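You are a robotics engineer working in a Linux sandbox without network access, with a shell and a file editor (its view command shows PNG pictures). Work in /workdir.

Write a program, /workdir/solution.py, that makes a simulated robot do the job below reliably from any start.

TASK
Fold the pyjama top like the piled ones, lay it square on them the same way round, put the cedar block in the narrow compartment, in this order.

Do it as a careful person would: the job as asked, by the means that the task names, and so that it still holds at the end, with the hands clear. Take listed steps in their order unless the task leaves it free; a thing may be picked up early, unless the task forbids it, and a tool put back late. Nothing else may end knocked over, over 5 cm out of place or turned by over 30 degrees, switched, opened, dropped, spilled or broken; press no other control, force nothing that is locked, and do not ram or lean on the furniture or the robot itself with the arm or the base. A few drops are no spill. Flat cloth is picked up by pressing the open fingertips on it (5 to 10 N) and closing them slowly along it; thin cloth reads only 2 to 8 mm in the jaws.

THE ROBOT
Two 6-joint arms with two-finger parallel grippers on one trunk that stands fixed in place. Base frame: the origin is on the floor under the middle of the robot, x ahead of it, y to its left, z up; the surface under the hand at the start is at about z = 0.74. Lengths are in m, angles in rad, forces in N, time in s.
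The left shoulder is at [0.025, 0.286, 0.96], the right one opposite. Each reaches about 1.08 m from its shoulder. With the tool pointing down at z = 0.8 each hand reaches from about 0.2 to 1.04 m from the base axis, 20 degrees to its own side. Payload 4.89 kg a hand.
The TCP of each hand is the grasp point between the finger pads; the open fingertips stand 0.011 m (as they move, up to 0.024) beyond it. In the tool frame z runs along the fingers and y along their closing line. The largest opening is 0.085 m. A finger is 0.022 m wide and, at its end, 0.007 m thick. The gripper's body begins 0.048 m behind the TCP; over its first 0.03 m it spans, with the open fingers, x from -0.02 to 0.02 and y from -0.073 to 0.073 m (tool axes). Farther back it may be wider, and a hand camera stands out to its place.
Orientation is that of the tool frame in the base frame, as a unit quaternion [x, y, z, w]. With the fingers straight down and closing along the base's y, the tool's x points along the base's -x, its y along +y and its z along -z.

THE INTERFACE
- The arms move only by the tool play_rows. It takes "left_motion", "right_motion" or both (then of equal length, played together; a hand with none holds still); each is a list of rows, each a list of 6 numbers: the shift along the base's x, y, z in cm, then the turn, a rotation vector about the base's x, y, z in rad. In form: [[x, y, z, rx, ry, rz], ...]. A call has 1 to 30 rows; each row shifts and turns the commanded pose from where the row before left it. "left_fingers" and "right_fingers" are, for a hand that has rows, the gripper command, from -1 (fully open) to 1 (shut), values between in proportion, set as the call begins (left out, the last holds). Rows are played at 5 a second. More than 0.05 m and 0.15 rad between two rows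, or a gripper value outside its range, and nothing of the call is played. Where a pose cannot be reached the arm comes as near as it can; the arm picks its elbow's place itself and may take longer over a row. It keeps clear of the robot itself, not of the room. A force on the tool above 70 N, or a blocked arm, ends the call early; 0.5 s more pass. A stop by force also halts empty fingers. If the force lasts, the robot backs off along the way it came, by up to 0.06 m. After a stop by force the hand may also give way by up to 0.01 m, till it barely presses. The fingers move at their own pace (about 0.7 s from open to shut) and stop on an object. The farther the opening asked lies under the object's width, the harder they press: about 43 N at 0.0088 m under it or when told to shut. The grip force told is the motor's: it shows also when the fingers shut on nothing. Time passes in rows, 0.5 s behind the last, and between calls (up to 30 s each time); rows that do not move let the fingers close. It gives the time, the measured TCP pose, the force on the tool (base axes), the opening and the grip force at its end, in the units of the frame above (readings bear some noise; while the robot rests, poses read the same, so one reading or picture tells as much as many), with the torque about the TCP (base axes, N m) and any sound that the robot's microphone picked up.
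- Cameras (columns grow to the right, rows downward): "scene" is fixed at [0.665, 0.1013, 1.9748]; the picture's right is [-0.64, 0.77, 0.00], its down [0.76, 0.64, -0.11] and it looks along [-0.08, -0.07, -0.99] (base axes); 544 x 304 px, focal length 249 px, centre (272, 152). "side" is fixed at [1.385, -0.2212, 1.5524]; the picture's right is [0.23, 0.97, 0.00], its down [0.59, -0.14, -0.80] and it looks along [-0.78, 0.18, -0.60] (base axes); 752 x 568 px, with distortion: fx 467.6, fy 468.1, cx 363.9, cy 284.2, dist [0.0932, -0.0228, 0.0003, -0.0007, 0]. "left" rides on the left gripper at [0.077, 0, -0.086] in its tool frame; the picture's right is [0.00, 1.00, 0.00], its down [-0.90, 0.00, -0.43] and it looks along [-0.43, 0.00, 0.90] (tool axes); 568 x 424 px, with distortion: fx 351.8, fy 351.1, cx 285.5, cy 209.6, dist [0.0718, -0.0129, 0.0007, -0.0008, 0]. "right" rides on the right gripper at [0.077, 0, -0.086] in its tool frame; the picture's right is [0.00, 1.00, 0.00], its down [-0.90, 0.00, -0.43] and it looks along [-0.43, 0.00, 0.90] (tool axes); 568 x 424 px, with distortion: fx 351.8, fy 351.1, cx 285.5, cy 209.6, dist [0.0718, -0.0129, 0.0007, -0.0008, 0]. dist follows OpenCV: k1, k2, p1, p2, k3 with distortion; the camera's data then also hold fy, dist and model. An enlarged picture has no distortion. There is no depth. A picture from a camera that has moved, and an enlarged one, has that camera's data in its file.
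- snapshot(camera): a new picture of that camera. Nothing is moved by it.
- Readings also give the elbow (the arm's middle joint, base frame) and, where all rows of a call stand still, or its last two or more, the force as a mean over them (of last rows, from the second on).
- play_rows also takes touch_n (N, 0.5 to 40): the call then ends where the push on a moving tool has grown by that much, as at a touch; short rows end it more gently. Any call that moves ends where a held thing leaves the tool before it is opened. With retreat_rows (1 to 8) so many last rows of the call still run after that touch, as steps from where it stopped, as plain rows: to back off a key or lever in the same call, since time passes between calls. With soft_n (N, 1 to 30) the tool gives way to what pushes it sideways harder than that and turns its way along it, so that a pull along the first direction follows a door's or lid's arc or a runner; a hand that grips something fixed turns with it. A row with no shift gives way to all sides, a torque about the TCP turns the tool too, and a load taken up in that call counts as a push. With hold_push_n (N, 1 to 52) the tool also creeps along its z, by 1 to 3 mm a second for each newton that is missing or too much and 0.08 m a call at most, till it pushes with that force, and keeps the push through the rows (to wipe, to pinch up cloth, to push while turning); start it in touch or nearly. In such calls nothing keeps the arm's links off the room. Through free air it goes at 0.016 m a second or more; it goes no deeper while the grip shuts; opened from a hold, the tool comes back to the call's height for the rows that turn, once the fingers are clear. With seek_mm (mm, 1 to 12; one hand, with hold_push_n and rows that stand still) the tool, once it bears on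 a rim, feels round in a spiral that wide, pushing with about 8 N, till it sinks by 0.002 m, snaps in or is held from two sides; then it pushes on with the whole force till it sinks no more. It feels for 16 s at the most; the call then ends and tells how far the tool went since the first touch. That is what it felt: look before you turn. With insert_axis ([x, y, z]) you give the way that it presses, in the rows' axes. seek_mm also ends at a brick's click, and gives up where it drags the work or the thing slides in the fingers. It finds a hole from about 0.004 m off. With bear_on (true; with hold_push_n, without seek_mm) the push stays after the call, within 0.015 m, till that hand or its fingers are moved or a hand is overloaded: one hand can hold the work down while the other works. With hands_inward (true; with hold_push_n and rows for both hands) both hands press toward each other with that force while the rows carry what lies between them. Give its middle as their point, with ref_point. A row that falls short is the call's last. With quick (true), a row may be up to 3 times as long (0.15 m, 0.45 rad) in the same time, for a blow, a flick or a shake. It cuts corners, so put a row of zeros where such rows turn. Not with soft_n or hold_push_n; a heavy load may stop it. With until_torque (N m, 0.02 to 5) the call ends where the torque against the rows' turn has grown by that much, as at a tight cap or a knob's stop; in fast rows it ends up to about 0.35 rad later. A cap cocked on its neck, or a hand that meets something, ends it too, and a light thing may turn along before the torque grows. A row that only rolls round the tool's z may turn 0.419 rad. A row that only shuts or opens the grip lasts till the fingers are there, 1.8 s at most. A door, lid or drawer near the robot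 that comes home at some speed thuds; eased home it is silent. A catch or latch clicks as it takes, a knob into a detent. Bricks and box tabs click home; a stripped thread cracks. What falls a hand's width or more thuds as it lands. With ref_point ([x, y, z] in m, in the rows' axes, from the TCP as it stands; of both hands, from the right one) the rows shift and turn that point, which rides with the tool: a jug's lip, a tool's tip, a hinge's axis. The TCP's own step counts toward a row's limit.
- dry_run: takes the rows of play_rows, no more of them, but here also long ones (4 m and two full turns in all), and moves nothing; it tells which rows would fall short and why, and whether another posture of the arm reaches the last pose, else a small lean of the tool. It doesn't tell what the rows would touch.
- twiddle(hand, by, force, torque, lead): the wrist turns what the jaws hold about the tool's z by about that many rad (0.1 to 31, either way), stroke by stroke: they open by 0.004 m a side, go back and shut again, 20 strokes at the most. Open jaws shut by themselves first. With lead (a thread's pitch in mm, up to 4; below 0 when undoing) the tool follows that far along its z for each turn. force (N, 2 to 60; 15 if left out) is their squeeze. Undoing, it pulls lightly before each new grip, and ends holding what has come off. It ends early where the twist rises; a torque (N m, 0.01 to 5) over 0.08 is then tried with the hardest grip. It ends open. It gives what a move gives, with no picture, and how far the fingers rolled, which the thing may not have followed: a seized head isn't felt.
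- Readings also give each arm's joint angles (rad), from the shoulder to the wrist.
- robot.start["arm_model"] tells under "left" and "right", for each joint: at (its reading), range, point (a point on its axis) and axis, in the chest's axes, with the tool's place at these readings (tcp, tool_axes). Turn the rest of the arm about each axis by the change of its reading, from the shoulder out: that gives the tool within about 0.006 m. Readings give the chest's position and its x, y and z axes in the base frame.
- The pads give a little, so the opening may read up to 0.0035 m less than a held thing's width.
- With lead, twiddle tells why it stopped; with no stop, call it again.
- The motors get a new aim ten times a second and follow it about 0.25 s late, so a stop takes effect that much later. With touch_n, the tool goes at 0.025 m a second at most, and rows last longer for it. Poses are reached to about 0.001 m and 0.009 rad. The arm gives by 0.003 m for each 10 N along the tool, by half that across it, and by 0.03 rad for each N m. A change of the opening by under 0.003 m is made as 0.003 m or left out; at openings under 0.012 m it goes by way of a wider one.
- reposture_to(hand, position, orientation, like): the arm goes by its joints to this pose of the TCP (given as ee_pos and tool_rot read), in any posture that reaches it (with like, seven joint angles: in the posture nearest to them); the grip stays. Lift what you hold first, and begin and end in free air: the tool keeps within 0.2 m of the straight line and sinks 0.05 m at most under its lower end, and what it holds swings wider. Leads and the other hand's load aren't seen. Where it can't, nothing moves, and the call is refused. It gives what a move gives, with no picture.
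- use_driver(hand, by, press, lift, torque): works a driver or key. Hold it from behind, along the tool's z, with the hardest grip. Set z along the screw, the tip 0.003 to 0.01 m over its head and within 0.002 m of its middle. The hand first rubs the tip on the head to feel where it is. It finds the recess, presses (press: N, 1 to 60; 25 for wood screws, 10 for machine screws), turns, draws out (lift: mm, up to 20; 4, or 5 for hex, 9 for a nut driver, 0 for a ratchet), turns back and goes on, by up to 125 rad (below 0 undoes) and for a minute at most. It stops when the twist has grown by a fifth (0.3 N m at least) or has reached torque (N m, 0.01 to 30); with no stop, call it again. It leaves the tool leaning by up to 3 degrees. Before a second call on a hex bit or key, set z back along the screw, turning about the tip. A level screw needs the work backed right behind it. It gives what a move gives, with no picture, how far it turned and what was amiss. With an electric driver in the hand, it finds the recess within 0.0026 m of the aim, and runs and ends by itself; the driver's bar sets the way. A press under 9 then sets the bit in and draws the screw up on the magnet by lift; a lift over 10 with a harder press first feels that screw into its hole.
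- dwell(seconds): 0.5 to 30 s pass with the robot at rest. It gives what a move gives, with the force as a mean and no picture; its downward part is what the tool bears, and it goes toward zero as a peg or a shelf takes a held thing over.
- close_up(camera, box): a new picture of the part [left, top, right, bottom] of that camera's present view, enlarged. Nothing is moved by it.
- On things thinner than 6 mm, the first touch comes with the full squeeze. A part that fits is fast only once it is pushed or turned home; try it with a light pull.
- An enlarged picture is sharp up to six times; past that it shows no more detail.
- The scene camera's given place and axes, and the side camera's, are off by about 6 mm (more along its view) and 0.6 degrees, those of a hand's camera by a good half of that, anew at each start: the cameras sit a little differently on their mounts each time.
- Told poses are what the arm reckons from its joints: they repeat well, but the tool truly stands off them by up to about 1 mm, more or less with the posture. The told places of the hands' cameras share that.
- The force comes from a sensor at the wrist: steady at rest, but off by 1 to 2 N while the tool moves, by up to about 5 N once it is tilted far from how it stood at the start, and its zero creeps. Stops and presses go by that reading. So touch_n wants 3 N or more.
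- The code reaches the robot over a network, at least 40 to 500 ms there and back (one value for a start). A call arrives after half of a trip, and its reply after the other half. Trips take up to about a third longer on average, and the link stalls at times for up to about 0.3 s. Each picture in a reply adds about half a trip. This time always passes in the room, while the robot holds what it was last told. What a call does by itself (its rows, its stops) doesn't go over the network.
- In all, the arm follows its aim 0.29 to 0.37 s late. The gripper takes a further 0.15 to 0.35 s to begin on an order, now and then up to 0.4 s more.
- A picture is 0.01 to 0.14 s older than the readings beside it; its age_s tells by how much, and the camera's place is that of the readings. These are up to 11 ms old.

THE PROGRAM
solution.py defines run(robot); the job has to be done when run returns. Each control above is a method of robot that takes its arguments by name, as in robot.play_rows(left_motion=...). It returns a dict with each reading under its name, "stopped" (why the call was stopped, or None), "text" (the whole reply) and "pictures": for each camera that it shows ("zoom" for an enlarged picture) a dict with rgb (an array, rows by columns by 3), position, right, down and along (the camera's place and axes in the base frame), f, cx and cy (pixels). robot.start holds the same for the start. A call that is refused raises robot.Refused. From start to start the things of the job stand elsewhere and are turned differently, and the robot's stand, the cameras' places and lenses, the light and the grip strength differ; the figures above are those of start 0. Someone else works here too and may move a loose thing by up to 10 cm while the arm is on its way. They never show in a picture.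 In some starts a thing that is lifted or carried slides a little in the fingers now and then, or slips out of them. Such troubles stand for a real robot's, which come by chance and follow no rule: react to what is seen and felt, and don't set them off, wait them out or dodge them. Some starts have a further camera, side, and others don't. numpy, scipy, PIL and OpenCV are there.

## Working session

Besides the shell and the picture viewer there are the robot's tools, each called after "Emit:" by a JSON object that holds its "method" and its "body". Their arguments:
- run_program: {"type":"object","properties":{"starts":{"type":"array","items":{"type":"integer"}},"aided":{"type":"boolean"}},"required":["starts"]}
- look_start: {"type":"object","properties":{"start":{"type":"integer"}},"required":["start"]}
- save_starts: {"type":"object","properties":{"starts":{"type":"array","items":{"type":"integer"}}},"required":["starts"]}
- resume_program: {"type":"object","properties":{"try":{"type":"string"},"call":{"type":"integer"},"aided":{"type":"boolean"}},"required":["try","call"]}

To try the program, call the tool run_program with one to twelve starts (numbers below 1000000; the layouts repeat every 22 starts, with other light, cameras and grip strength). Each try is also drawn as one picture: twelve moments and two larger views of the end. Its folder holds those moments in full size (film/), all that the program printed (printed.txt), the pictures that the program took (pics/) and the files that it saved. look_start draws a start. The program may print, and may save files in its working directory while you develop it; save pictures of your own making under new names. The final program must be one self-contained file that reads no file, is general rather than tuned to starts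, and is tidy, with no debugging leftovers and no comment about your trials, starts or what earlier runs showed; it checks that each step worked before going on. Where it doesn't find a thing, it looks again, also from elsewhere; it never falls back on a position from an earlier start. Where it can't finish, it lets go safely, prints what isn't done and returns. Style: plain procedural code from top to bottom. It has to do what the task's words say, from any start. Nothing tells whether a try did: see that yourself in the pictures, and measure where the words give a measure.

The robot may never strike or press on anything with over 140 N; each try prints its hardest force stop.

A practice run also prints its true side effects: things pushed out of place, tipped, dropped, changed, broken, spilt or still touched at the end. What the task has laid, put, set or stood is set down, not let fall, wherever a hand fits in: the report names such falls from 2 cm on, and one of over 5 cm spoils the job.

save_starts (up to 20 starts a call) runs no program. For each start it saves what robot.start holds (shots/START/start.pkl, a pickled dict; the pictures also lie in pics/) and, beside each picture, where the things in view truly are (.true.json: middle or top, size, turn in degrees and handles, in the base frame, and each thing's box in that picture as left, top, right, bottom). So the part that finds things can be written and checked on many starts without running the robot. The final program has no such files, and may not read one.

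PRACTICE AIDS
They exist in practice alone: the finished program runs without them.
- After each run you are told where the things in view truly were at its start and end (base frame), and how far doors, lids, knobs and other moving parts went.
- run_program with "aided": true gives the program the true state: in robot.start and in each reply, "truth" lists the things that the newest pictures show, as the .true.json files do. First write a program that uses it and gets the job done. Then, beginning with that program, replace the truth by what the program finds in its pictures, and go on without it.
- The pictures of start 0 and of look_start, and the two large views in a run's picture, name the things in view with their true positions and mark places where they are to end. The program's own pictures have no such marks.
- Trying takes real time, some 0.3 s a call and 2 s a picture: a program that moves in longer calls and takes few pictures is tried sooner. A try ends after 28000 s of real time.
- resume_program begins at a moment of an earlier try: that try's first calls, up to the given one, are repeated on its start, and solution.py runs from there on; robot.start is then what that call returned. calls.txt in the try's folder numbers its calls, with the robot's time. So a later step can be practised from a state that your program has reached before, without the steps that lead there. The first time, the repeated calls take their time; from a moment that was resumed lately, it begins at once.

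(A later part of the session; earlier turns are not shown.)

```bash
cd /workdir; cat src/10_head.py src/20_arm.py
```

```text
"""Fold the pyjama top, lay it on the pile and put the cedar block in the narrow compartment.

A hand's pose is the array [x, y, z, yaw, tilt_x, tilt_y]: the place of its fingertips, its turn
about the vertical, and its lean as a level rotation vector. A frame on the table is [x, y, angle].
"""
import itertools

import cv2
import numpy as np
from scipy import ndimage
from scipy.optimize import least_squares
from scipy.spatial.transform import Rotation

HANDS = ("left", "right")
SIDE = {"left": 1.0, "right": -1.0}
OTHER = {"left": "right", "right": "left"}
TABLE_Z = 0.74
TIP = 0.026             # the shut fingertips stand this far beyond the TCP
OPEN = 0.085
RAISED = np.array([0, 0, 0.11, 0, 0, 0])
DOWN = Rotation.from_quat([0, 1, 0, 0])

state = {}              # the robot, its last reading and what has been found out so far


class Failed(Exception):
    """A step did not work."""


def say(text):
    print(f"{state['reading']['time']:6.1f} s  {text}")


def attempted(step, times=1):
    """Whether the step works in one of so many attempts."""
    for _ in range(times):
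        try:
            step()
            return True
        except Failed as trouble:
            say(str(trouble))
    return False


# ---------------------------------------------------------------- plane geometry

def unit(v):
    v = np.asarray(v, float)
    return v / np.maximum(np.linalg.norm(v, axis=-1, keepdims=True), 1e-9)


def heading(v):
    return np.arctan2(v[1], v[0])


def direction(angle):
    return np.stack([np.cos(angle), np.sin(angle)], -1)


def wrap(angle, period=2 * np.pi):
    return (angle + period / 2) % period - period / 2


def to_table(frame, points):
    """Points given in a frame, as table coordinates."""
    c, s = np.cos(frame[2]), np.sin(frame[2])
    return np.asarray(points, float) @ np.array([[c, s], [-s, c]]) + frame[:2]


def to_frame(frame, points):
    c, s = np.cos(frame[2]), np.sin(frame[2])
    return (np.asarray(points, float) - frame[:2]) @ np.array([[c, -s], [s, c]])


def frames_agree(first, second, distance, angle):
    return np.linalg.norm(first[:2] - second[:2]) < distance and abs(wrap(first[2] - second[2])) < angle


def at_height(points, z):
    points = np.asarray(points, float)
    return np.concatenate([points, np.full(points.shape[:-1] + (1,), z)], -1)


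def rectangle(x0, x1, y0, y1):
    return np.array([[x0, y0], [x1, y0], [x1, y1], [x0, y1]], float)


def along_line(corners, spacing, closed=False):
    """Evenly spaced points on a polyline."""
    corners = np.vstack([corners, corners[:1]]) if closed else np.asarray(corners, float)
    run = np.r_[0, np.cumsum(np.linalg.norm(np.diff(corners, axis=0), axis=1))]
    at = np.linspace(0, run[-1], max(2, int(round(run[-1] / spacing)) + 1))
    points = np.stack([np.interp(at, run, c) for c in corners.T], -1)
    return points[:-1] if closed else points


# ---------------------------------------------------------------- the arms' geometry

UPPER_ARM, FOREARM, WRIST_SIDE, WRIST_LINK, TOOL_LENGTH = 0.425, 0.392, 0.127, 0.1, 0.242
FULL_STRETCH, WRIST_TURN, GREATEST_LEAN = 0.795, 2.92, 1.1


def shoulder(hand):
    return np.array([0.06, 0.42 * SIDE[hand], 0.96])


def nearer_hand(point):
    return min(HANDS, key=lambda h: np.linalg.norm(point[:2] - shoulder(h)[:2]))


def pose(xy, height, yaw=0.0, tilt=(0.0, 0.0)):
    """The pose with the fingertips that high over a point of the table."""
    return np.array([xy[0], xy[1], TABLE_Z + height, yaw, tilt[0], tilt[1]], float)


def pointing(way, angle):
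    """The tilt that swings the fingers by an angle from straight down toward a level direction."""
    return angle * np.array([way[1], -way[0]])


def orientation(poses):
    poses = np.asarray(poses, float)
    turn = Rotation.from_rotvec(poses[..., 3:4] * [0, 0, 1.0])
    return Rotation.from_rotvec(at_height(poses[..., 4:], 0.0)) * turn * DOWN


def measured_pose(hand):
    rotation = Rotation.from_quat(state["reading"][hand + "_tool_rot"])
    axis = rotation.apply([0, 0, 1.0])
    tilt = pointing(unit(axis[:2]), np.arccos(np.clip(-axis[2], -1, 1)))
    turn = Rotation.from_rotvec([*tilt, 0]).inv() * rotation * DOWN.inv()
    tip = np.asarray(state["reading"][hand + "_ee_pos"]) + TIP * axis
    found = np.r_[tip, turn.as_rotvec()[2], tilt]
    bearing = wrist_points(hand, found[None])[3][0]
    found[3] = bearing + wrap(found[3] - bearing)
    return found


def wrist_points(hand, poses):
    """The wrist's three joints, from the tool inward, and the bearing of the arm's plane."""
    axis = orientation(poses).apply([0, 0, 1.0])
    outer = poses[:, :3] - (TIP + TOOL_LENGTH) * axis
    offset = outer - shoulder(hand)
    radius = np.maximum(np.hypot(offset[:, 0], offset[:, 1]), WRIST_SIDE)
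    bearing = np.arctan2(offset[:, 1], offset[:, 0]) + SIDE[hand] * np.arcsin(WRIST_SIDE / radius)
    normal = at_height(direction(bearing + np.pi / 2), 0.0)
    middle = outer - WRIST_LINK * unit(np.cross(axis, normal))
    return outer, middle, middle + SIDE[hand] * WRIST_SIDE * normal, bearing


def stretch(hand, poses):
    return np.linalg.norm(wrist_points(hand, poses)[2] - shoulder(hand), axis=1)


def strain(hand, poses):
    """For each pose: 1 if the arm would have to stretch too far, -1 if to fold too tightly, else 0."""
    _, _, inner, bearing = wrist_points(hand, poses)
    span = inner - shoulder(hand)
    inward, low = np.maximum(-SIDE[hand] * bearing, 0), np.clip(2 - span[:, 2] / 0.1, 0, 1)
    cramped = (span[:, :2] * direction(bearing)).sum(1) < 0.1 + low * (0.075 + 0.07 * inward)
    return 1.0 * (np.linalg.norm(span, axis=1) > FULL_STRETCH) - cramped


def lean_to_reach(hand, poses):
    """The poses, each leaning outward or inward no more than it must to be reached."""
    poses = np.array(poses, float)
    outward = unit(poses[:, :2] - shoulder(hand)[:2])[:, ::-1] * [1, -1]
    for _ in range(110):
        sense = strain(hand, poses)
        sense[sense * (poses[:, 4:] * outward).sum(1) > GREATEST_LEAN] = 0
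        if not sense.any():
            break
        poses[:, 4:] += 0.01 * sense[:, None] * outward
    return poses


def spare_reach(hand, xy, height, lean):
    """How much farther the arm could stretch when it puts its fingertips there at that lean."""
    radius = np.linalg.norm(np.asarray(xy) - shoulder(hand)[:2], axis=-1)
    length = TIP + TOOL_LENGTH
    out = np.sqrt(np.maximum(radius ** 2 - WRIST_SIDE ** 2, 0))
    out = out - length * np.sin(lean) - WRIST_LINK * np.cos(lean)
    up = TABLE_Z + height + length * np.cos(lean) - WRIST_LINK * np.sin(lean) - shoulder(hand)[2]
    return np.minimum(FULL_STRETCH - np.hypot(out, up), radius - 0.27)


def arm_spheres(hand, poses):
    """Spheres that cover the arm in each pose: centres (pose, sphere, 3) and radii."""
    outer, middle, inner, _ = wrist_points(hand, poses)
    span = inner - shoulder(hand)
    length = np.clip(np.linalg.norm(span, axis=1, keepdims=True), 0.1, UPPER_ARM + FOREARM - 1e-4)
    foot = (UPPER_ARM ** 2 - FOREARM ** 2 + length ** 2) / (2 * length)
    up = unit([0, 0, 1.0] - unit(span) * unit(span)[:, 2:])
    elbow = shoulder(hand) + foot * unit(span) + np.sqrt(UPPER_ARM ** 2 - foot ** 2) * up
    beside = unit(middle - inner) * 0.135
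    tool = np.array([[0, 0, 0.01, 0.025], [0, 0.03, -0.02, 0.022], [0, -0.03, -0.02, 0.022],
                     [0, 0.045, -0.06, 0.028], [0, -0.045, -0.06, 0.028], [0.08, 0, -0.09, 0.035]]
                    + [[0, 0, -z, 0.047] for z in np.arange(0.09, 0.30, 0.04)])
    axes = orientation(poses).as_matrix()
    tcp = poses[:, :3] - TIP * axes[:, :, 2]
    centres, radii = [tcp[:, None] + np.einsum("pij,sj->psi", axes, tool[:, :3])], list(tool[:, 3])
    for a, b, last, count, radius in ((outer, middle, 1.4, 4, 0.047), (middle, inner, 1.2, 4, 0.05),
                                      (inner, elbow, 1.0, 9, 0.055), (elbow, elbow + beside, 1.0, 3, 0.07)):
        centres.append(a[:, None] + np.linspace(0, last, count)[:, None] * (b - a)[:, None])
        radii += [radius] * count
    return np.concatenate(centres, 1), np.array(radii)


def arm_gap(paths):
    """The least distance between the two arms along their paths; a hand with none stands still."""
    (a, ra), (b, rb) = (arm_spheres(h, paths[h] if h in paths else measured_pose(h)[None]) for h in HANDS)
    return (np.linalg.norm(a[:, :, None] - b[:, None], axis=-1) - ra[:, None] - rb).min()


def sample_paths(waypoints, step=0.045, turn=0.13):
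    """Poses one row apart along each hand's waypoints, the first and the last included."""
    paths = {h: [w[:1]] for h, w in waypoints.items()}
    for k in range(1, len(next(iter(waypoints.values())))):
        fine = {h: np.vstack([paths[h][-1][-1], lean_to_reach(h, np.linspace(w[k - 1], w[k], 41)[1:])])
                for h, w in waypoints.items()}
        steps = np.array([np.diff(f, axis=0) for f in fine.values()])
        angle = np.linalg.norm(steps[..., 3:], axis=-1)
        cost = np.maximum((np.linalg.norm(steps[..., :3], axis=-1) + TIP * angle) / step, angle / turn)
        run = np.r_[0, np.cumsum(cost.max(0) + 1e-6)]
        at = np.linspace(0, run[-1], int(np.ceil(run[-1])) + 1)[1:]
        for h, f in fine.items():
            paths[h].append(np.stack([np.interp(at, run, c) for c in f.T], -1))
    return {h: np.vstack(p) for h, p in paths.items()}


def ease(waypoints):
    """The smallest margin, in metres, that the waypoints leave in reach, wrist turn and clearance."""
    paths = sample_paths({h: np.vstack([lean_to_reach(h, w[:1]), w[1:]]) for h, w in waypoints.items()}, 0.06, 0.3)
    margins = [arm_gap(paths)] if len(paths) == 2 else []
    for hand, path in paths.items():
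        twist = np.abs(path[:, 3] - wrist_points(hand, path)[3]).max()
        margins += [0.2 * (WRIST_TURN - twist), 10 * (FULL_STRETCH + 0.01 - stretch(hand, path).max())]
    return min(margins)


# ---------------------------------------------------------------- moving

def opening(hand):
    return state["reading"][hand + "_grip_width"]


def holds_cloth(hand):
    return state["shut"][hand] and opening(hand) > 0.0007


def play(rows, fingers=None, **options):
    for hand in rows:
        options[hand + "_motion"] = np.asarray(rows[hand], float).tolist()
        if fingers and hand in fingers:
            options[hand + "_fingers"] = float(np.clip(1 - 2 * fingers[hand] / OPEN, -1, 1))
            state["shut"][hand] = fingers[hand] == 0
    try:
        state["reading"] = state["robot"].play_rows(**options)
    except state["robot"].Refused as refusal:
        raise Failed(f"a move was refused: {refusal}")
    return state["reading"]["stopped"]


def hold_still(hands, rows=1, fingers=None, **options):
    return play({h: np.zeros((rows, 6)) for h in hands}, fingers, **options)


def move(goals, step=0.045, turn=0.13, fingers=None, **options):
    """Take each hand through its list of poses. Only a touch that was asked for may stop it."""
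    paths = sample_paths({h: np.vstack([measured_pose(h), g]) for h, g in goals.items()}, step, turn)
    if arm_gap({h: p[1:] for h, p in paths.items()}) < min(-0.012, arm_gap({}) - 0.002):
        raise Failed("the arms would meet")
    rows = {}
    for hand, path in paths.items():
        rotations = orientation(path)
        tcp = path[:, :3] - TIP * rotations.apply([0, 0, 1.0])
        rows[hand] = np.hstack([100 * np.diff(tcp, axis=0), (rotations[1:] * rotations[:-1].inv()).as_rotvec()])
    for first in range(0, len(rows[hand]), 30):
        stopped = play({h: r[first:first + 30] for h, r in rows.items()}, fingers, **options)
        if stopped and "touch_n" in options and "as was asked" in stopped:
            return True
        if stopped:
            raise Failed(stopped)
    if max(np.linalg.norm(measured_pose(h)[:3] - p[-1, :3]) for h, p in paths.items()) > 0.02:
        raise Failed("a hand fell short of its goal")
    return False


def shifted(hand, x=0.0, y=0.0, z=0.0):
    return measured_pose(hand) + [x, y, z, 0, 0, 0]


def rest_pose(hand):
    return pose((0.38, 0.5 * SIDE[hand]), 0.4)


def travel(goals, fingers=None):
    """Bring empty hands to poses in free air, in an order in which the arms keep apart."""
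    if any(holds_cloth(h) for h in HANDS):
        put_down()
    now = {h: measured_pose(h) for h in HANDS}
    rest = {h: rest_pose(h) for h in HANDS}
    final = {h: goals.get(h, now[h]) for h in HANDS}
    idle = {h: goals.get(h, rest[h]) for h in HANDS}
    routes = [[final], [idle]]
    for hand in HANDS:
        other = OTHER[hand]
        routes += [[{hand: idle[hand], other: now[other]}, idle],
                   [{hand: now[hand], other: rest[other]}, {hand: idle[hand], other: rest[other]}, idle]]
    routes.append([rest, idle])
    best, best_gap = None, -1.0
    for route in routes:
        paths = sample_paths({h: np.array([now[h]] + [leg[h] for leg in route]) for h in HANDS}, 0.06, 0.3)
        gap = arm_gap(paths)
        if gap > best_gap + 0.005:
            best, best_gap = route, gap
        if gap > 0.03:
            break
    moving = [h for h in HANDS if h in goals or any(leg[h] is not now[h] for leg in best)]
    move({h: [leg[h] for leg in best] for h in moving}, fingers=fingers)
```

```bash
cd /workdir; cat src/30_cam.py src/40_find.py
```

```text
# ---------------------------------------------------------------- cameras

MAP_CELL = 0.002
MAP_ORIGIN = np.array([0.05, -0.95])
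MAP_SHAPE = (660, 950)
# What one open finger hides from its hand's camera, in that camera's normalised coordinates.
FINGER_SHADE = np.array([[0.31, 0.13], [0.47, 0.13], [0.56, 0.18], [0.68, 0.33], [0.9, 0.46],
                         [0.9, 0.7], [0.44, 0.7], [0.29, 0.29]])


def mounted(picture, correction):
    """A hand camera's place and axes (columns: right, down, along) after a correction of its mount."""
    axes = np.stack([picture["right"], picture["down"], picture["along"]], 1)
    return picture["position"] + axes @ correction[:3], axes @ Rotation.from_rotvec(correction[3:]).as_matrix()


def camera_of(picture):
    return mounted(picture, state["mounts"].get(picture["camera"], np.zeros(6)))


def lens_of(picture):
    matrix = np.array([[picture["f"], 0, picture["cx"] - 0.5],
                       [0, picture.get("fy", picture["f"]), picture["cy"] - 0.5], [0, 0, 1.0]])
    return matrix, np.asarray(picture.get("dist", np.zeros(5)), float)


def project(picture, points):
    """Pixel coordinates of points in the base frame."""
    place, axes = camera_of(picture)
    local = (np.asarray(points, np.float32) - place.astype(np.float32)) @ axes.astype(np.float32)
    depth = np.maximum(local[..., 2], 1e-3)
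    x, y = local[..., 0] / depth, local[..., 1] / depth
    matrix, (k1, k2, p1, p2, k3) = lens_of(picture)
    r2 = np.minimum(x * x + y * y, 2.0)
    gain = 1 + r2 * (k1 + r2 * (k2 + r2 * k3))
    x, y = x * gain + 2 * p1 * x * y + p2 * (r2 + 2 * x * x), y * gain + 2 * p2 * x * y + p1 * (r2 + 2 * y * y)
    return np.stack([matrix[0, 0] * x + matrix[0, 2], matrix[1, 1] * y + matrix[1, 2]], -1).astype(np.float32)


def sight_lines(picture, pixels):
    """Unit directions, in the camera's own axes, of the rays through pixels."""
    flat = cv2.undistortPoints(np.asarray(pixels, np.float64).reshape(-1, 1, 2), *lens_of(picture))
    return unit(at_height(flat[:, 0], 1.0))


def tagged(picture, camera):
    """The picture with its camera's name and a mask of the pixels that the robot does not hide."""
    picture = dict(picture, camera=camera)
    height, width = picture["rgb"].shape[:2]
    place, axes = camera_of(picture)
    pixels = np.stack(np.meshgrid(np.arange(1.5, width, 4), np.arange(1.5, height, 4)), -1)
    rays = sight_lines(picture, pixels) @ axes.T
    hidden = np.zeros(len(rays), bool)
    for hand in set(HANDS) - {camera}:
        centres, radii = arm_spheres(hand, measured_pose(hand)[None])
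        offsets = centres[0] - place
        tangent = np.sqrt(np.maximum((offsets ** 2).sum(1) - (radii + 0.012) ** 2, 1e-6))
        hidden |= (rays @ offsets.T > tangent).any(1)
    clear = cv2.resize((~hidden).reshape(pixels.shape[:2]).astype(np.uint8), (width, height))
    for mirror in (1, -1) if camera in HANDS else ():
        shade = FINGER_SHADE * [mirror, 1] * picture["f"] + [picture["cx"], picture["cy"]]
        cv2.fillPoly(clear, [shade.astype(np.int32)], 0)
    picture["clear"] = clear
    return picture


def snapshot(camera):
    return tagged(state["robot"].snapshot(camera=camera)["pictures"][camera], camera)


def view_pose(hand, target, distance, turn=0.0, slant=0.1):
    """The pose from which a hand's camera has a point in the middle of its unhidden view.

    The line of sight is turned from the arm's bearing and slants from the vertical, more so if it must."""
    yaw = heading(target[:2] - shoulder(hand)[:2]) + turn
    ahead = direction(yaw)
    for slant in np.arange(slant, 0.9, 0.03):
        view = np.r_[0, 0, 0, yaw, pointing(ahead, slant - 0.235)]
        camera = np.asarray(target) - distance * np.r_[np.sin(slant) * ahead, -np.cos(slant)]
        view[:3] = camera + orientation(view).apply([-0.077, 0, 0.086 + TIP])
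        if stretch(hand, view[None])[0] < FULL_STRETCH or abs(turn) > 0.8:
            break
    return view


def look_at(target, distance, turn=0.0):
    """A picture of a point from above, by the nearer hand."""
    hand = nearer_hand(target)
    travel({hand: view_pose(hand, target, distance, turn)}, {hand: OPEN})
    return snapshot(hand)


def map_points():
    return MAP_ORIGIN + MAP_CELL * np.stack(np.indices(MAP_SHAPE), -1)


def map_cells(points):
    return (np.asarray(points) - MAP_ORIGIN) / MAP_CELL


def map_values(image, points):
    cells = np.moveaxis(map_cells(points), -1, 0)
    return ndimage.map_coordinates(image, cells, order=1, mode="nearest", output=float)


def map_polygon(corners):
    mask = np.zeros(MAP_SHAPE, np.uint8)
    cv2.fillPoly(mask, [np.round(16 * map_cells(corners)[:, ::-1]).astype(np.int32)], 1, shift=4)
    return mask > 0


def signed_distance(mask):
    """Distance to the mask's outline in metres: positive inside, negative outside."""
    inside, outside = (cv2.distanceTransform(m.astype(np.uint8), cv2.DIST_L2, cv2.DIST_MASK_PRECISE)
                       for m in (mask, ~mask))
    return MAP_CELL * (inside - outside + np.where(mask, -0.5, 0.5))


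def rectified(picture, points):
    """The picture's colours at a grid of points in the base frame, and where it shows them."""
    pixels = project(picture, points)
    colours = cv2.remap(picture["rgb"], pixels, None, cv2.INTER_LINEAR, borderMode=cv2.BORDER_REPLICATE)
    return colours.astype(np.float32), cv2.remap(picture["clear"], pixels, None, cv2.INTER_NEAREST) > 0


def tints(colours, camera):
    """Redness and yellowness, as log ratios of channels, over those of the table in that camera."""
    logs = np.log(colours + 4.0)
    ratios = np.stack([logs[..., 0] - logs[..., 1], logs[..., 1] - logs[..., 2]], -1)
    return ratios - state["table_tint"].get(camera, 0.0)


def top_view(pictures, z=TABLE_Z + 0.002):
    """The pictures blended into maps of the level z: redness, yellowness, brightness and coverage."""
    points = at_height(map_points(), z).astype(np.float32)
    total, weights = np.zeros(MAP_SHAPE + (3,), np.float32), np.zeros(MAP_SHAPE, np.float32)
    for picture in pictures:
        colours, shown = rectified(picture, points)
        offset = points - camera_of(picture)[0].astype(np.float32)
        steep = offset[..., 2] ** 2 / (offset ** 2).sum(-1)
        inset = cv2.distanceTransform(shown.astype(np.uint8), cv2.DIST_L2, 3)
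        weight = np.minimum(inset / 10, 1) * steep ** 8
        green = colours[..., 1] / np.median(picture["rgb"][::4, ::4, 1][picture["clear"][::4, ::4] > 0])
        total += weight[..., None] * np.dstack([tints(colours, picture["camera"]), green])
        weights += weight
    red, yellow, bright = np.moveaxis(total / np.maximum(weights, 1e-12)[..., None], -1, 0)
    return {"red": red, "yellow": yellow, "bright": bright, "seen": weights > 1e-9}


def calibrate(hand, pictures):
    """Correct the hand camera's mount so that the rays to points seen in several pictures meet."""
    sift = cv2.SIFT_create(nfeatures=900, contrastThreshold=0.012)
    features = []
    for picture in pictures:
        clear = cv2.erode(picture["clear"], np.ones((15, 15), np.uint8))
        keys, descriptors = sift.detectAndCompute(cv2.cvtColor(picture["rgb"], cv2.COLOR_RGB2GRAY), clear)
        if len(keys) > 10:
            features.append((picture, sight_lines(picture, [k.pt for k in keys]), descriptors))
    pairs = []
    for (first, rays_a, a), (second, rays_b, b) in itertools.combinations(features, 2):
        matches = [m for m, n in cv2.BFMatcher().knnMatch(a, b, k=2) if m.distance < 0.8 * n.distance]
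        if matches:
            pairs.append((first, second, rays_a[[m.queryIdx for m in matches]], rays_b[[m.trainIdx for m in matches]]))
    if not pairs:
        return

    def misses(correction):
        gaps = []
        for first, second, rays_a, rays_b in pairs:
            (place_a, axes_a), (place_b, axes_b) = mounted(first, correction), mounted(second, correction)
            gaps.append(unit(np.cross(rays_a @ axes_a.T, rays_b @ axes_b.T)) @ (place_b - place_a))
        return np.concatenate(gaps)

    correction, spread = np.zeros(6), np.repeat([0.003, 0.005], 3)
    for scale in (0.006, 0.003, 0.0015, 0.001, 0.001):
        weight = np.exp(-0.5 * (misses(correction) / (1.5 * scale)) ** 2) / (2 * scale)
        correction = least_squares(lambda c: np.r_[weight * misses(c), c / spread], correction, x_scale=spread).x
    agreeing = int((np.abs(misses(correction)) < 0.0012).sum())
    if agreeing >= 30:
        state["mounts"][hand] = correction
    say(f"{hand} camera: {agreeing} points agree on its mount")
    dbg('mount', hand, correction * 1000, len(misses(correction)), (np.abs(misses(0*correction)) < 0.0012).sum()) #DBG


# ---------------------------------------------------------------- finding the things

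def regions(mask, least_area):
    """The mask's connected regions of at least that area, the largest first."""
    count, labels, stats, _ = cv2.connectedComponentsWithStats(mask.astype(np.uint8), connectivity=4)
    order = 1 + np.argsort(-stats[1:, cv2.CC_STAT_AREA])
    return [labels == k for k in order if stats[k, cv2.CC_STAT_AREA] * MAP_CELL ** 2 >= least_area]


def opened(mask, size):
    kernel = cv2.getStructuringElement(cv2.MORPH_ELLIPSE, (size, size))
    return cv2.morphologyEx(mask.astype(np.uint8), cv2.MORPH_OPEN, kernel) > 0


def mask_points(mask):
    return MAP_ORIGIN + MAP_CELL * np.argwhere(mask)


def bounding_box(points):
    """The smallest rectangle round the points: its frame, x along the long side, and its size."""
    centre, size, degrees = cv2.minAreaRect(np.asarray(points, np.float32))
    angle = np.radians(degrees) + (np.pi / 2 if size[1] > size[0] else 0)
    return np.r_[centre, wrap(angle, np.pi)], np.array(sorted(size, reverse=True))


def box_corners(frame, size, margin=0.0):
    x, y = np.asarray(size) / 2 + margin
    return to_table(frame, rectangle(-x, x, -y, y))


def learn_table_tint(picture):
    """Take the commonest tint in front of the robot as that of the table."""
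    grid = np.stack(np.meshgrid(np.arange(0.5, 0.9, 0.004), np.arange(-0.4, 0.4, 0.004)), -1)
    colours, shown = rectified(picture, at_height(grid, TABLE_Z))
    state["table_tint"].pop(picture["camera"], None)
    values = tints(colours, picture["camera"])[shown]
    plain = values[values[:, 1] < np.percentile(values[:, 1], 30) + 0.12]
    state["table_tint"][picture["camera"]] = np.median(plain, axis=0).astype(np.float32)


def find_things(view):
    """The table and the rough places of the tray, the block and the loose top in a view from above."""
    red, yellow = (cv2.GaussianBlur(view[k], (0, 0), 1.0) for k in ("red", "yellow"))
    bare = opened(view["seen"] & (red < 0.11) & (np.abs(yellow) < 0.25) & (view["bright"] > 0.3), 7)
    tables = regions(bare, 0.2)
    if not tables:
        return {}
    found = {"table": bounding_box(mask_points(tables[0]))}
    on_table = map_polygon(box_corners(*found["table"], -0.006))
    for blob in regions(opened(on_table & view["seen"] & (red + yellow > 0.3), 5), 0.0012):
        area = blob.sum() * MAP_CELL ** 2
        cloth = (yellow[blob] > 0.5).mean()
        wood = (opened(blob & (yellow < 0.45), 9)).sum() * MAP_CELL ** 2
        if area < 0.008 and np.median(red[blob]) > 0.42 and cloth < 0.5:
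            found.setdefault("block", bounding_box(mask_points(blob)))
        elif area > 0.04 and wood > 0.008 and cloth > 0.2:
            frame, size = bounding_box(mask_points(blob))
            frame[2] += np.pi * (to_frame(frame, mask_points(blob & (yellow > 0.5)).mean(0))[0] < 0)
            found.setdefault("tray", (frame, size))
        elif area > 0.012 and cloth > 0.6:
            found.setdefault("top", bounding_box(mask_points(blob)))
    return found


def look_round(wanted=("table", "tray", "block", "top")):
    """Look over the whole table, from more places while a wanted thing is missing."""
    pictures = []
    for x, y, yaw in ((0.3, 0.3, 0.0), (0.58, 0.33, 0.0), (0.55, 0.2, 0.9), (0.6, 0.5, -0.9), (0.35, 0.55, 0.3)):
        travel({h: pose((x, y * SIDE[h]), 0.46, yaw * SIDE[h]) for h in HANDS}, {h: OPEN for h in HANDS})
        pictures += [snapshot(h) for h in HANDS]
        if len(pictures) < 4:
            continue
        for picture in pictures[2:4]:
            learn_table_tint(picture)
        view = top_view(pictures, TABLE_Z + 0.01)
        found = find_things(view)
        dump('round', pictures); dbg(found); show('round', view, [box_corners(*b) for b in found.values()]) #DBG
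        if all(name in found for name in wanted):
            state.update({name: found[name] for name in wanted})
            return
    raise Failed("could not find the " + ", ".join(name for name in wanted if name not in found))


def calibrate_cameras():
    """Each hand looks from several sides at the tray or at the top, whichever is on its side."""
    tray_hand = max(HANDS, key=lambda h: SIDE[h] * (state["tray"][0][1] - state["top"][0][1]))
    targets = {tray_hand: state["tray"][0][:2], OTHER[tray_hand]: state["top"][0][:2]}
    pictures = {h: [] for h in HANDS}
    for turn, distance, slant in ((-1.1, 0.36, 0.3), (-0.4, 0.42, 0.55), (0.2, 0.34, 0.15), (1.1, 0.38, 0.35)):
        travel({h: view_pose(h, at_height(t, TABLE_Z + 0.03), distance, turn, slant) for h, t in targets.items()})
        for hand in HANDS:
            pictures[hand].append(snapshot(hand))
    dump('calib', pictures) #DBG
    for hand in HANDS:
        calibrate(hand, pictures[hand])


def map_free_space():
    free = map_polygon(box_corners(*state["table"]))
    for name, margin in (("tray", 0.0), ("block", 0.01)):
        free &= ~map_polygon(box_corners(*state[name], margin))
    state["room"] = signed_distance(free)


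def without_tray(picture):
    """The picture with the tray and its pile marked as hidden."""
    corners = box_corners(*state["tray"], 0.004)
    outline = project(picture, np.vstack([at_height(corners, TABLE_Z + z) for z in (0.0, 0.05)]))
    clear = picture["clear"].copy()
    cv2.fillConvexPoly(clear, cv2.convexHull(np.clip(outline, -5000, 5000).astype(np.int32)), 0)
    return dict(picture, clear=clear)


def cloth_in(pictures, z=TABLE_Z + 0.003):
    """The loose top in these pictures: its outline as a map, where its print shows, and if it is all in view."""
    view = top_view([without_tray(p) for p in pictures], z)
    on_table = map_polygon(box_corners(*state["table"], -0.002))
    yellow = view["seen"] & on_table & (view["yellow"] > 0.34) & (view["red"] < view["yellow"])
    blobs = regions(opened(yellow, 3), 0.008)
    if not blobs:
        return None
    level = np.median(view["bright"][blobs[0]])
    white = view["seen"] & ~yellow & (view["bright"] > max(1.12 * level, 1.22)) & (view["red"] < 0.25)
    white &= signed_distance(blobs[0]) > -0.025
    solid = ndimage.binary_fill_holes(cv2.morphologyEx((blobs[0] | opened(white, 3)).astype(np.uint8),
                                                       cv2.MORPH_CLOSE, np.ones((3, 3), np.uint8)))
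    mask = regions(solid, 0.008)[0]
    depth = cv2.GaussianBlur(signed_distance(mask), (0, 0), 0.8)
    rim = (depth < 0) & (depth > -0.006) & (state["room"] > 0.02)
    points = mask_points(mask)
    contour = max(cv2.findContours(mask.astype(np.uint8), cv2.RETR_EXTERNAL, cv2.CHAIN_APPROX_NONE)[0], key=len)
    return {"mask": mask, "depth": depth, "points": points, "centre": points.mean(0), "view": view,
            "outline": MAP_ORIGIN + MAP_CELL * contour[:, 0, ::-1], "area": mask.sum() * MAP_CELL ** 2,
            "print": opened(white & mask, 3), "whole": (rim & ~view["seen"]).sum() < 20, "pictures": pictures}


def find_top():
    """Where the loose top lies. If it is nowhere on the free table, it is fetched from the tray."""
    try:
        look_round(("top",))
    except Failed:
        lift_off_tray()
        look_round(("top",))
    return state["top"][0][:2]


def look_at_top(near, height=0.003, plumb=False):
    """Look at the loose top, which should lie near that point: with both hands, or with one from straight above."""
    pictures = []
    for attempt in range(4):
        goals = {}
        for hand in HANDS:
            spot = np.array([np.clip(near[0] - 0.11 - 0.06 * (attempt % 2), 0.3, 0.72), near[1] + 0.15 * SIDE[hand]])
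            if spare_reach(hand, spot, 0.43, 0.12) > 0:
                goals[hand] = pose(spot, 0.43)
        hands = HANDS
        if plumb or len(goals) < 2:
            hand = nearer_hand(near)
            view = view_pose(hand, at_height(near, TABLE_Z), 0.56, (0.0, 0.6, -0.6, 0.0)[attempt], 0.03 if plumb else 0.2)
            hands, goals = [hand], {hand: view, OTHER[hand]: rest_pose(OTHER[hand])}
        travel(goals, {h: OPEN for h in hands})
        pictures += [snapshot(h) for h in hands]
        cloth = cloth_in(pictures, TABLE_Z + height)
        if cloth is None:
            near, pictures = find_top(), []
            continue
        dump('top', pictures) #DBG
        if cloth["whole"]:
            break
        near = cloth["centre"]
    if cloth is None:
        raise Failed("the top is not to be seen")
    return cloth
```

```bash
cd /workdir; cat src/50_shape.py src/55_hold.py
```

```text
# ---------------------------------------------------------------- the top's shape

# One half of the top lying flat. x runs from the tips of the collar toward the hem, y sideways.
HALF_OUTLINE = np.array([[0.018, 0.0], [0.0145, 0.028], [0.0, 0.051], [0.012, 0.063], [0.021, 0.08], [0.047, 0.14],
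                         [0.112, 0.246], [0.196, 0.194], [0.187, 0.158], [0.42, 0.155], [0.42, 0.0]])
OUTLINE = np.vstack([HALF_OUTLINE[::-1] * [1, -1], HALF_OUTLINE[1:-1]])
COLLAR = along_line(np.vstack([HALF_OUTLINE[4:0:-1] * [1, -1], HALF_OUTLINE[:5]]), 0.003)
COLLAR_TIP, CUFF, HEM_CORNER = HALF_OUTLINE[[2, 6, 9]]
SHOULDER = np.array([0.057, 0.155])
LENGTH = HEM_CORNER[0]
BOTH_SIDES = np.array([[1, 1], [1, -1]])


def fit_line(depth, line, frame, scale=0.002):
    """Shift and turn the frame until the line given in it lies on the outline of a depth map."""
    return least_squares(lambda f: map_values(depth, to_table(f, line)), frame, loss="cauchy",
                         f_scale=scale, x_scale=[0.01, 0.01, 0.1], max_nfev=30).x


def collar_misfit(cloth, frame, line):
    collar, neck, shoulders = (map_values(cloth["depth"], to_table(frame, points))
                               for points in (line, [[0.06, 0]], [0.042, 0.128] * BOTH_SIDES))
    return np.abs(collar).mean() + max(0, 0.02 - neck[0]) + 0.2 * max(0, np.abs(shoulders).max() - 0.018)


def find_collar(cloth, expected=None, tolerance=0.0027):
    """The top's frame, if its collar and both its shoulders show in the outline, near where they are expected."""
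    outline = along_line(cloth["outline"], 0.004, closed=True)
    guesses = [np.r_[(a + b) / 2, heading(b - a) + turn] for turn in (np.pi / 2, -np.pi / 2)
               for a, b in zip(np.roll(outline, 14, 0), np.roll(outline, -14, 0))]
    fits = [(1.0, None)]
    guesses = [g for g in guesses if expected is None or frames_agree(g, expected, 0.055, 0.6)]
    for guess in sorted(guesses, key=lambda g: collar_misfit(cloth, g, COLLAR))[:12]:
        for line in (COLLAR * [1, width] for width in (0.93, 1.0, 1.08)):
            frame = fit_line(cloth["depth"], line, guess)
            covered = cloth["mask"][map_polygon(to_table(frame, OUTLINE))]
            stray = max(0, 0.95 - covered.sum() / cloth["mask"].sum())
            if expected is None or frames_agree(frame, expected, 0.055, 0.3):
                fits.append((collar_misfit(cloth, frame, line) + 0.01 * stray - 0.005 * (covered.mean() - 0.45), frame))
    misfit, frame = min(fits, key=lambda fit: fit[0])
    cloth['misfit'] = misfit #DBG
    return frame if misfit < tolerance else None


def shoulder_points(cloth, frame):
    """The outer ends of the shoulders: where the outline has led equally far from the collar's tips."""
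    outline = to_frame(frame, cloth["outline"])
    points = []
    for mirror in BOTH_SIDES:
        reach = np.linalg.norm(outline - COLLAR_TIP * mirror, axis=1) - np.linalg.norm(SHOULDER - COLLAR_TIP)
        points.append(outline[np.argmin(5 * np.abs(reach) + np.linalg.norm(outline - SHOULDER * mirror, axis=1))])
    return to_table(frame, points)


def shows_front(cloth, frame):
    """Whether the print or the seam of the front's deep neckline is to be seen."""
    across = np.linspace(-0.036, 0.036, 25)
    neckline = np.stack([0.061 - 14 * across ** 2, across], -1)
    shades = np.array([map_values(cloth["view"]["bright"], to_table(frame, neckline + [shift, 0]))
                       for shift in np.arange(-0.008, 0.017, 0.002)])
    seam = np.median(shades[4:] / shades[:-4], axis=1).max()
    chest = map_polygon(to_table(frame, rectangle(0.08, 0.24, -0.08, 0.08)))
    printed = (cloth["print"] & chest).sum() * MAP_CELL ** 2
    dbg('seam %.3f print %.4f' % (seam, printed)) #DBG
    return printed > 0.0003 or (seam > 1.09 and cloth["area"] < 0.12)


def outermost(cloth, frame, way, x_range=(-1.0, 1.0)):
    """The point of the outline, in the frame, that lies farthest in a direction."""
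    outline = to_frame(frame, cloth["outline"])
    outline = outline[(outline[:, 0] > x_range[0]) & (outline[:, 0] < x_range[1])]
    if not len(outline):
        raise Failed("the top is not where it was")
    extent = outline @ way
    return outline[extent > extent.max() - 0.002].mean(0)


def hem_corners(cloth, frame):
    return np.array([outermost(cloth, frame, way) for way in BOTH_SIDES])


def cuffs(cloth, frame):
    return np.array([outermost(cloth, frame, way, (0.0, 0.22)) for way in BOTH_SIDES * [-0.1, 1]])


def squared(cloth, collar):
    """The frame at the collar whose x runs through the middle of the hem."""
    return collar + [0, 0, heading(hem_corners(cloth, collar).mean(0))]


def flaw_of(cloth, collar, leniency):
    """What keeps the top from counting as spread out on its bed, front down, or None."""
    frame = squared(cloth, collar)
    hem, sleeves = hem_corners(cloth, frame), np.abs(cuffs(cloth, frame)[:, 1])
    body = map_polygon(to_table(frame, rectangle(0.06, LENGTH - 0.025, -0.135, 0.135)))
    gaps = map_values(cloth["depth"], to_table(collar, COLLAR))
    dbg('body', hem.ravel(), 'cuffs', cuffs(cloth, frame).ravel(), 'skew %.3f' % (frame[2] - collar[2]), 'cover %.3f' % cloth["mask"][body].mean(), 'gaps %.1f %.1f' % (1000 * gaps.min(), 1000 * gaps.max())) #DBG
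    checks = {"its front is up": not shows_front(cloth, frame),
              "it is not drawn out": hem[:, 0].mean() > LENGTH - 0.015 and cloth["mask"][body].mean() > 0.98,
              "its collar is curled": np.abs(gaps).max() < 0.006 + 0.001 * leniency,
              "its hem is not spread": hem[0, 1] - hem[1, 1] > 0.275,
              "it lies askew": abs(hem[0, 0] - hem[1, 0]) < 0.036 and abs(frame[2] - collar[2]) < 0.11 + 0.01 * leniency,
              "a sleeve is not spread": sleeves.min() > 0.2 - 0.011 * leniency,
              "it is off its bed": frames_agree(frame, state["bed"], 0.07, 0.25)}
    return next((flaw for flaw, fine in checks.items() if not fine), None)


def find_hem(cloth, expected=None):
    """The ends of a straight edge between two corners that is as long as the hem, and not where the collar should be."""
    outline = along_line(cloth["outline"], 0.004, closed=True)
    before, after = (unit(np.roll(outline, k, 0) - outline) for k in (12, -12))
    convex = map_values(cloth["depth"], outline + 0.02 * (before + after)) > 0
    sharpness = np.where(convex, (before * after).sum(1), -1)
    corners = outline[(sharpness > -0.55) & (sharpness == ndimage.maximum_filter1d(sharpness, 17, mode="wrap"))]
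    if expected is not None:
        corners = corners[to_frame(expected, corners)[:, 0] > 0.19]
    edges = [(0.014, None)]
    for ends in map(np.array, itertools.combinations(corners, 2)):
        length = np.linalg.norm(ends[0] - ends[1])
        if 0.21 < length < 0.34 and cloth["area"] > 0.055:
            gap = np.abs(map_values(cloth["depth"], np.linspace(*ends, 30))).mean()
            edges.append((gap + 0.05 * abs(length - 0.3), ends))
    return min(edges, key=lambda edge: edge[0])[1]


def farthest_ends(cloth, last_held=()):
    """The two points of the outline that lie farthest apart, by preference others than were held last."""
    hull = cv2.convexHull(cloth["outline"].astype(np.float32))[:, 0].astype(float)
    fresh = np.min([np.linalg.norm(hull - point, axis=1) for point in last_held] + [np.full(len(hull), 0.1)], axis=0)
    merit = np.linalg.norm(hull[:, None] - hull, axis=-1) + 0.3 * np.maximum(fresh[:, None], fresh)
    return hull[list(np.unravel_index(merit.argmax(), merit.shape))]


def apex(cloth, ends):
    """The point of the outline that lies farthest from the line between two ends."""
    across = to_frame(np.r_[ends[0], heading(ends[1] - ends[0])], cloth["outline"])[:, 1]
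    return cloth["outline"][np.abs(across).argmax()]

# ---------------------------------------------------------------- taking hold of cloth

EDGE_PINCH = 0.024      # openings with which the fingertips are set on an edge, on an end and on a fold
END_PINCH = 0.032
FOLD_PINCH = 0.03
WIDER = (0.0, 0.006, 0.014)     # added to these in one try after another
FIRM_HOLD, ALL_LAYERS = 0.0014, 0.0033      # least openings on an edge and on the folded top


def end_spot(cloth, end):
    """The spot nearest to an end at which both fingertips rest on cloth, and their closing direction."""
    pads = np.array([[s * (END_PINCH / 2 + d), w] for s in (-1, 1) for d in (0.0, 0.006) for w in (-0.008, 0, 0.008)])
    places = cloth["points"][np.linalg.norm(cloth["points"] - end, axis=1) < 0.07]
    crowding = np.maximum(0.03 - map_values(state["room"], places), 0)
    options = []
    for closing in np.arange(0, np.pi, np.pi / 12):
        cover = np.clip(map_values(cloth["depth"], places[:, None] + to_table([0, 0, closing], pads)), -0.01, 0.002)
        cost = np.linalg.norm(places - end, axis=1) - 6 * cover.mean(1) + 2 * crowding
        spot, hand = places[cost.argmin()], nearer_hand(end)
        options.append((cost.min() + 0.3 * lean_cost(grip_pose(hand, spot, 0, closing + np.pi / 2)), spot, closing))
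    return min(options, key=lambda option: option[0])[1:]


def edge_spot(cloth, point, outward, inset=0.011):
    """The spot a little inside the cloth's edge on a line through a point."""
    steps = np.arange(-0.05, 0.05, 0.001)
    inside = steps[map_values(cloth["depth"], point + steps[:, None] * outward) > 0]
    if not len(inside):
        raise Failed("no cloth where it was expected")
    return point + (inside.max() - inset) * outward


def yaws_for(closing):
    """The yaws at which the fingers close along that direction."""
    yaw = wrap(closing - np.pi / 2, np.pi)
    return [yaw, yaw - np.copysign(np.pi, yaw)]


def grip_pose(hand, spot, height, yaw, least_lean=0.0):
    """A pose for gripping. Where it must lean to reach, it does so with both fingertips level if it can."""
    way = direction(yaw) * np.copysign(1, direction(yaw) @ (spot - shoulder(hand)[:2]))
    poses = np.array([pose(spot, height + 0.011 * np.sin(lean), yaw, pointing(way, lean))
                      for lean in np.arange(least_lean, 0.55, 0.02)])
    spans = np.maximum(stretch(hand, poses), FULL_STRETCH - 0.002)
    return lean_to_reach(hand, poses[spans.argmin()][None])[0]


def lean_cost(grip):
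    """A cost for a grip's lean, high where it lifts one fingertip above the other."""
    return 0.1 * np.linalg.norm(grip[4:]) + 0.7 * abs(grip[4:] @ direction(grip[3]))


def grip_choices(hand, spot, closing, height):
    """Poses with which a hand can pinch at a spot, each with a cost that grows with its lean and its turn."""
    choices = []
    for turn, lean in itertools.product((0.0, 0.5, -0.5, 0.9, -0.9), (0.0, 0.3)):
        for yaw in yaws_for(closing + turn):
            grip = grip_pose(hand, spot, height, yaw, lean)
            choices.append((lean_cost(grip) + 0.002 * abs(yaw) + 0.06 * abs(turn), grip))
    return choices


def two_hand_grips(spots, closings, plans, height=0.0):
    """Share two spots between the hands and choose their grips so that a plan is easiest to carry out.

    plans(grips, order) yields each hand's further poses with a cost; order tells which spot each hand has.
    Returns the best plan's score, its grips and its further poses."""
    pairs, best = [], (-0.4, None, None)
    for order in ({"left": 0, "right": 1}, {"left": 1, "right": 0}):
        if min(spare_reach(h, spots[k], height, 0.5) for h, k in order.items()) > -0.02:
            choices = (grip_choices(h, spots[k], closings[k], height) for h, k in order.items())
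            pairs += [(a + b, {"left": left, "right": right}, order) for (a, left), (b, right) in itertools.product(*choices)]
    for cost, grips, order in sorted(pairs, key=lambda pair: pair[0])[:200]:
        if 0.04 - cost < best[0]:
            break
        room = ease({h: np.array([g + RAISED, g]) for h, g in grips.items()})
        for further, extra in plans(grips, order) if room > 0.004 else ():
            if min(room, 0.04) - cost - extra > best[0]:
                margin = ease({h: np.vstack([grips[h], further[h], further[h][-1] + RAISED]) for h in HANDS})
                score = min(margin, room, 0.04) - cost - extra
                if margin > 0.004 and score > best[0]:
                    best = score, grips, further
    if best[1] is None:
        raise Failed("the two spots cannot be held at once")
    dbg('grips', [best[0]], 0, best[1]) #DBG
    return best


def room_under(hand):
    """How far the table under a hand is clear all round."""
    return map_values(state["room"], [measured_pose(hand)[:2]])[0]


def check_hold(hands):
    if not all(holds_cloth(h) for h in hands):
        raise Failed("the fingers hold no cloth")


def close_on_cloth(grips, width):
    """Press the open fingertips on the cloth at these poses, close them and lift them a little."""
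    hands = list(grips)
    if any(state["shut"][h] for h in hands):
        hold_still(hands, 1, {h: width for h in hands})
    move({h: [g + [0, 0, 0.004, 0, 0, 0]] for h, g in grips.items()}, step=0.04)
    for _ in range(9):
        before = {h: measured_pose(h)[2] for h in hands}
        hold_still(hands, 3, hold_push_n=7)
        if all(before[h] - measured_pose(h)[2] < 0.006 or state["reading"][h + "_contact_force"][2] > 3 for h in hands):
            break
    hs('pressed', hands) #DBG
    hold_still(hands, 3, {h: 0.0 for h in hands}, hold_push_n=7)
    hs('pinched', hands) #DBG
    play({h: [[0, 0, 0.75, 0, 0, 0]] * 2 + [[0] * 6] * 2 for h in hands})
    hs('lifted', hands) #DBG


def pinch(grips, width, least=FIRM_HOLD):
    """Take hold of the cloth at these poses. A hand that gets too little tries again, opened wider."""
    travel({h: g + RAISED for h, g in grips.items()}, {h: width for h in grips})
    pending = grips
    for wider in WIDER:
        close_on_cloth(pending, width + wider)
        pending = {h: g for h, g in grips.items() if opening(h) < least}
        if not pending:
            break
    check_hold(grips)


def let_go(hands, away=(0.0, 0.0), width=0.022):
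    """Open the fingers and leave the cloth, upward and a little to one side."""
    hold_still(hands, 1, {h: width for h in hands})
    away = np.asarray(away, float)
    move({h: [shifted(h, *(0.02 * away), 0.02), shifted(h, *(0.03 * away), 0.11)] for h in hands})


def carry_to_bed(holding):
    """Carry hanging cloth to above the middle of the bed."""
    if len(holding) == 1:
        move({OTHER[holding[0]]: [shifted(OTHER[holding[0]], z=0.05), rest_pose(OTHER[holding[0]])]})
    places = {h: measured_pose(h) for h in holding}
    shift = to_table(state["bed"], (LENGTH / 2, 0)) - np.mean([p[:2] for p in places.values()], axis=0)
    height = max(0.65 - 0.15 * len(holding), *(p[2] - TABLE_Z for p in places.values()))
    move({h: [pose(p[:2] + share * shift, height, p[3]) for share in (0.15, 1)] for h, p in places.items()})


def put_down():
    """Lower whatever cloth the hands still hold, to the free table if they can, and let it go."""
    holding = [h for h in HANDS if holds_cloth(h)]
    low = [h for h in HANDS if h not in holding and measured_pose(h)[2] < TABLE_Z + 0.1]
    if low:
        let_go(low, width=max(0.022, *(opening(h) for h in low)))
    if not holding:
        return
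    if min(room_under(h) for h in holding) < 0.12:
        attempted(lambda: carry_to_bed(holding))
    height = 0.03 if min(room_under(h) for h in holding) > 0.03 else PILE_HEIGHT + 0.04
    attempted(lambda: move({h: [pose(measured_pose(h)[:2], height, measured_pose(h)[3])] for h in holding}), 2)
    let_go(holding)


def pull_taut(most):
    """Draw the hands apart until the cloth between them pulls, by that much at most."""
    apart = unit(measured_pose("left")[:2] - measured_pose("right")[:2])
    move({h: [shifted(h, *(SIDE[h] * apart * most / 2))] for h in HANDS}, step=0.005, touch_n=3)
    span = np.linalg.norm(measured_pose("left")[:2] - measured_pose("right")[:2])
    dbg('taut', span, [opening(h) for h in HANDS]) #DBG
    check_hold(HANDS)
    return span


def with_span(paths, span):
    """Both hands' poses, moved along the line between them so that they are that far apart."""
    middle = (paths["left"][:, :2] + paths["right"][:, :2]) / 2
    return {h: np.hstack([middle + span / 2 * unit(p[:, :2] - middle), p[:, 2:]]) for h, p in paths.items()}


def line_turn(grips, frame, sides):
    """The turn that brings the line between the hands across a frame, the left hand on that side of it."""
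    line = heading(grips["left"][:2] - grips["right"][:2])
    return wrap(frame[2] + (sides - 1) * np.pi / 2) - wrap(line - np.pi / 2)


def halfway(first, second):
    """The hands' poses half way between two pairs of poses, with the line between them kept at its length."""
    middle = {h: (first[h] + second[h]) / 2 for h in HANDS}
    line = middle["left"][:2] - middle["right"][:2]
    span = np.mean([np.linalg.norm(pair["left"][:2] - pair["right"][:2]) for pair in (first, second)])
    return {h: middle[h] + np.r_[SIDE[h] * (span * unit(line) - line) / 2, 0, 0, 0, 0] for h in HANDS}
```

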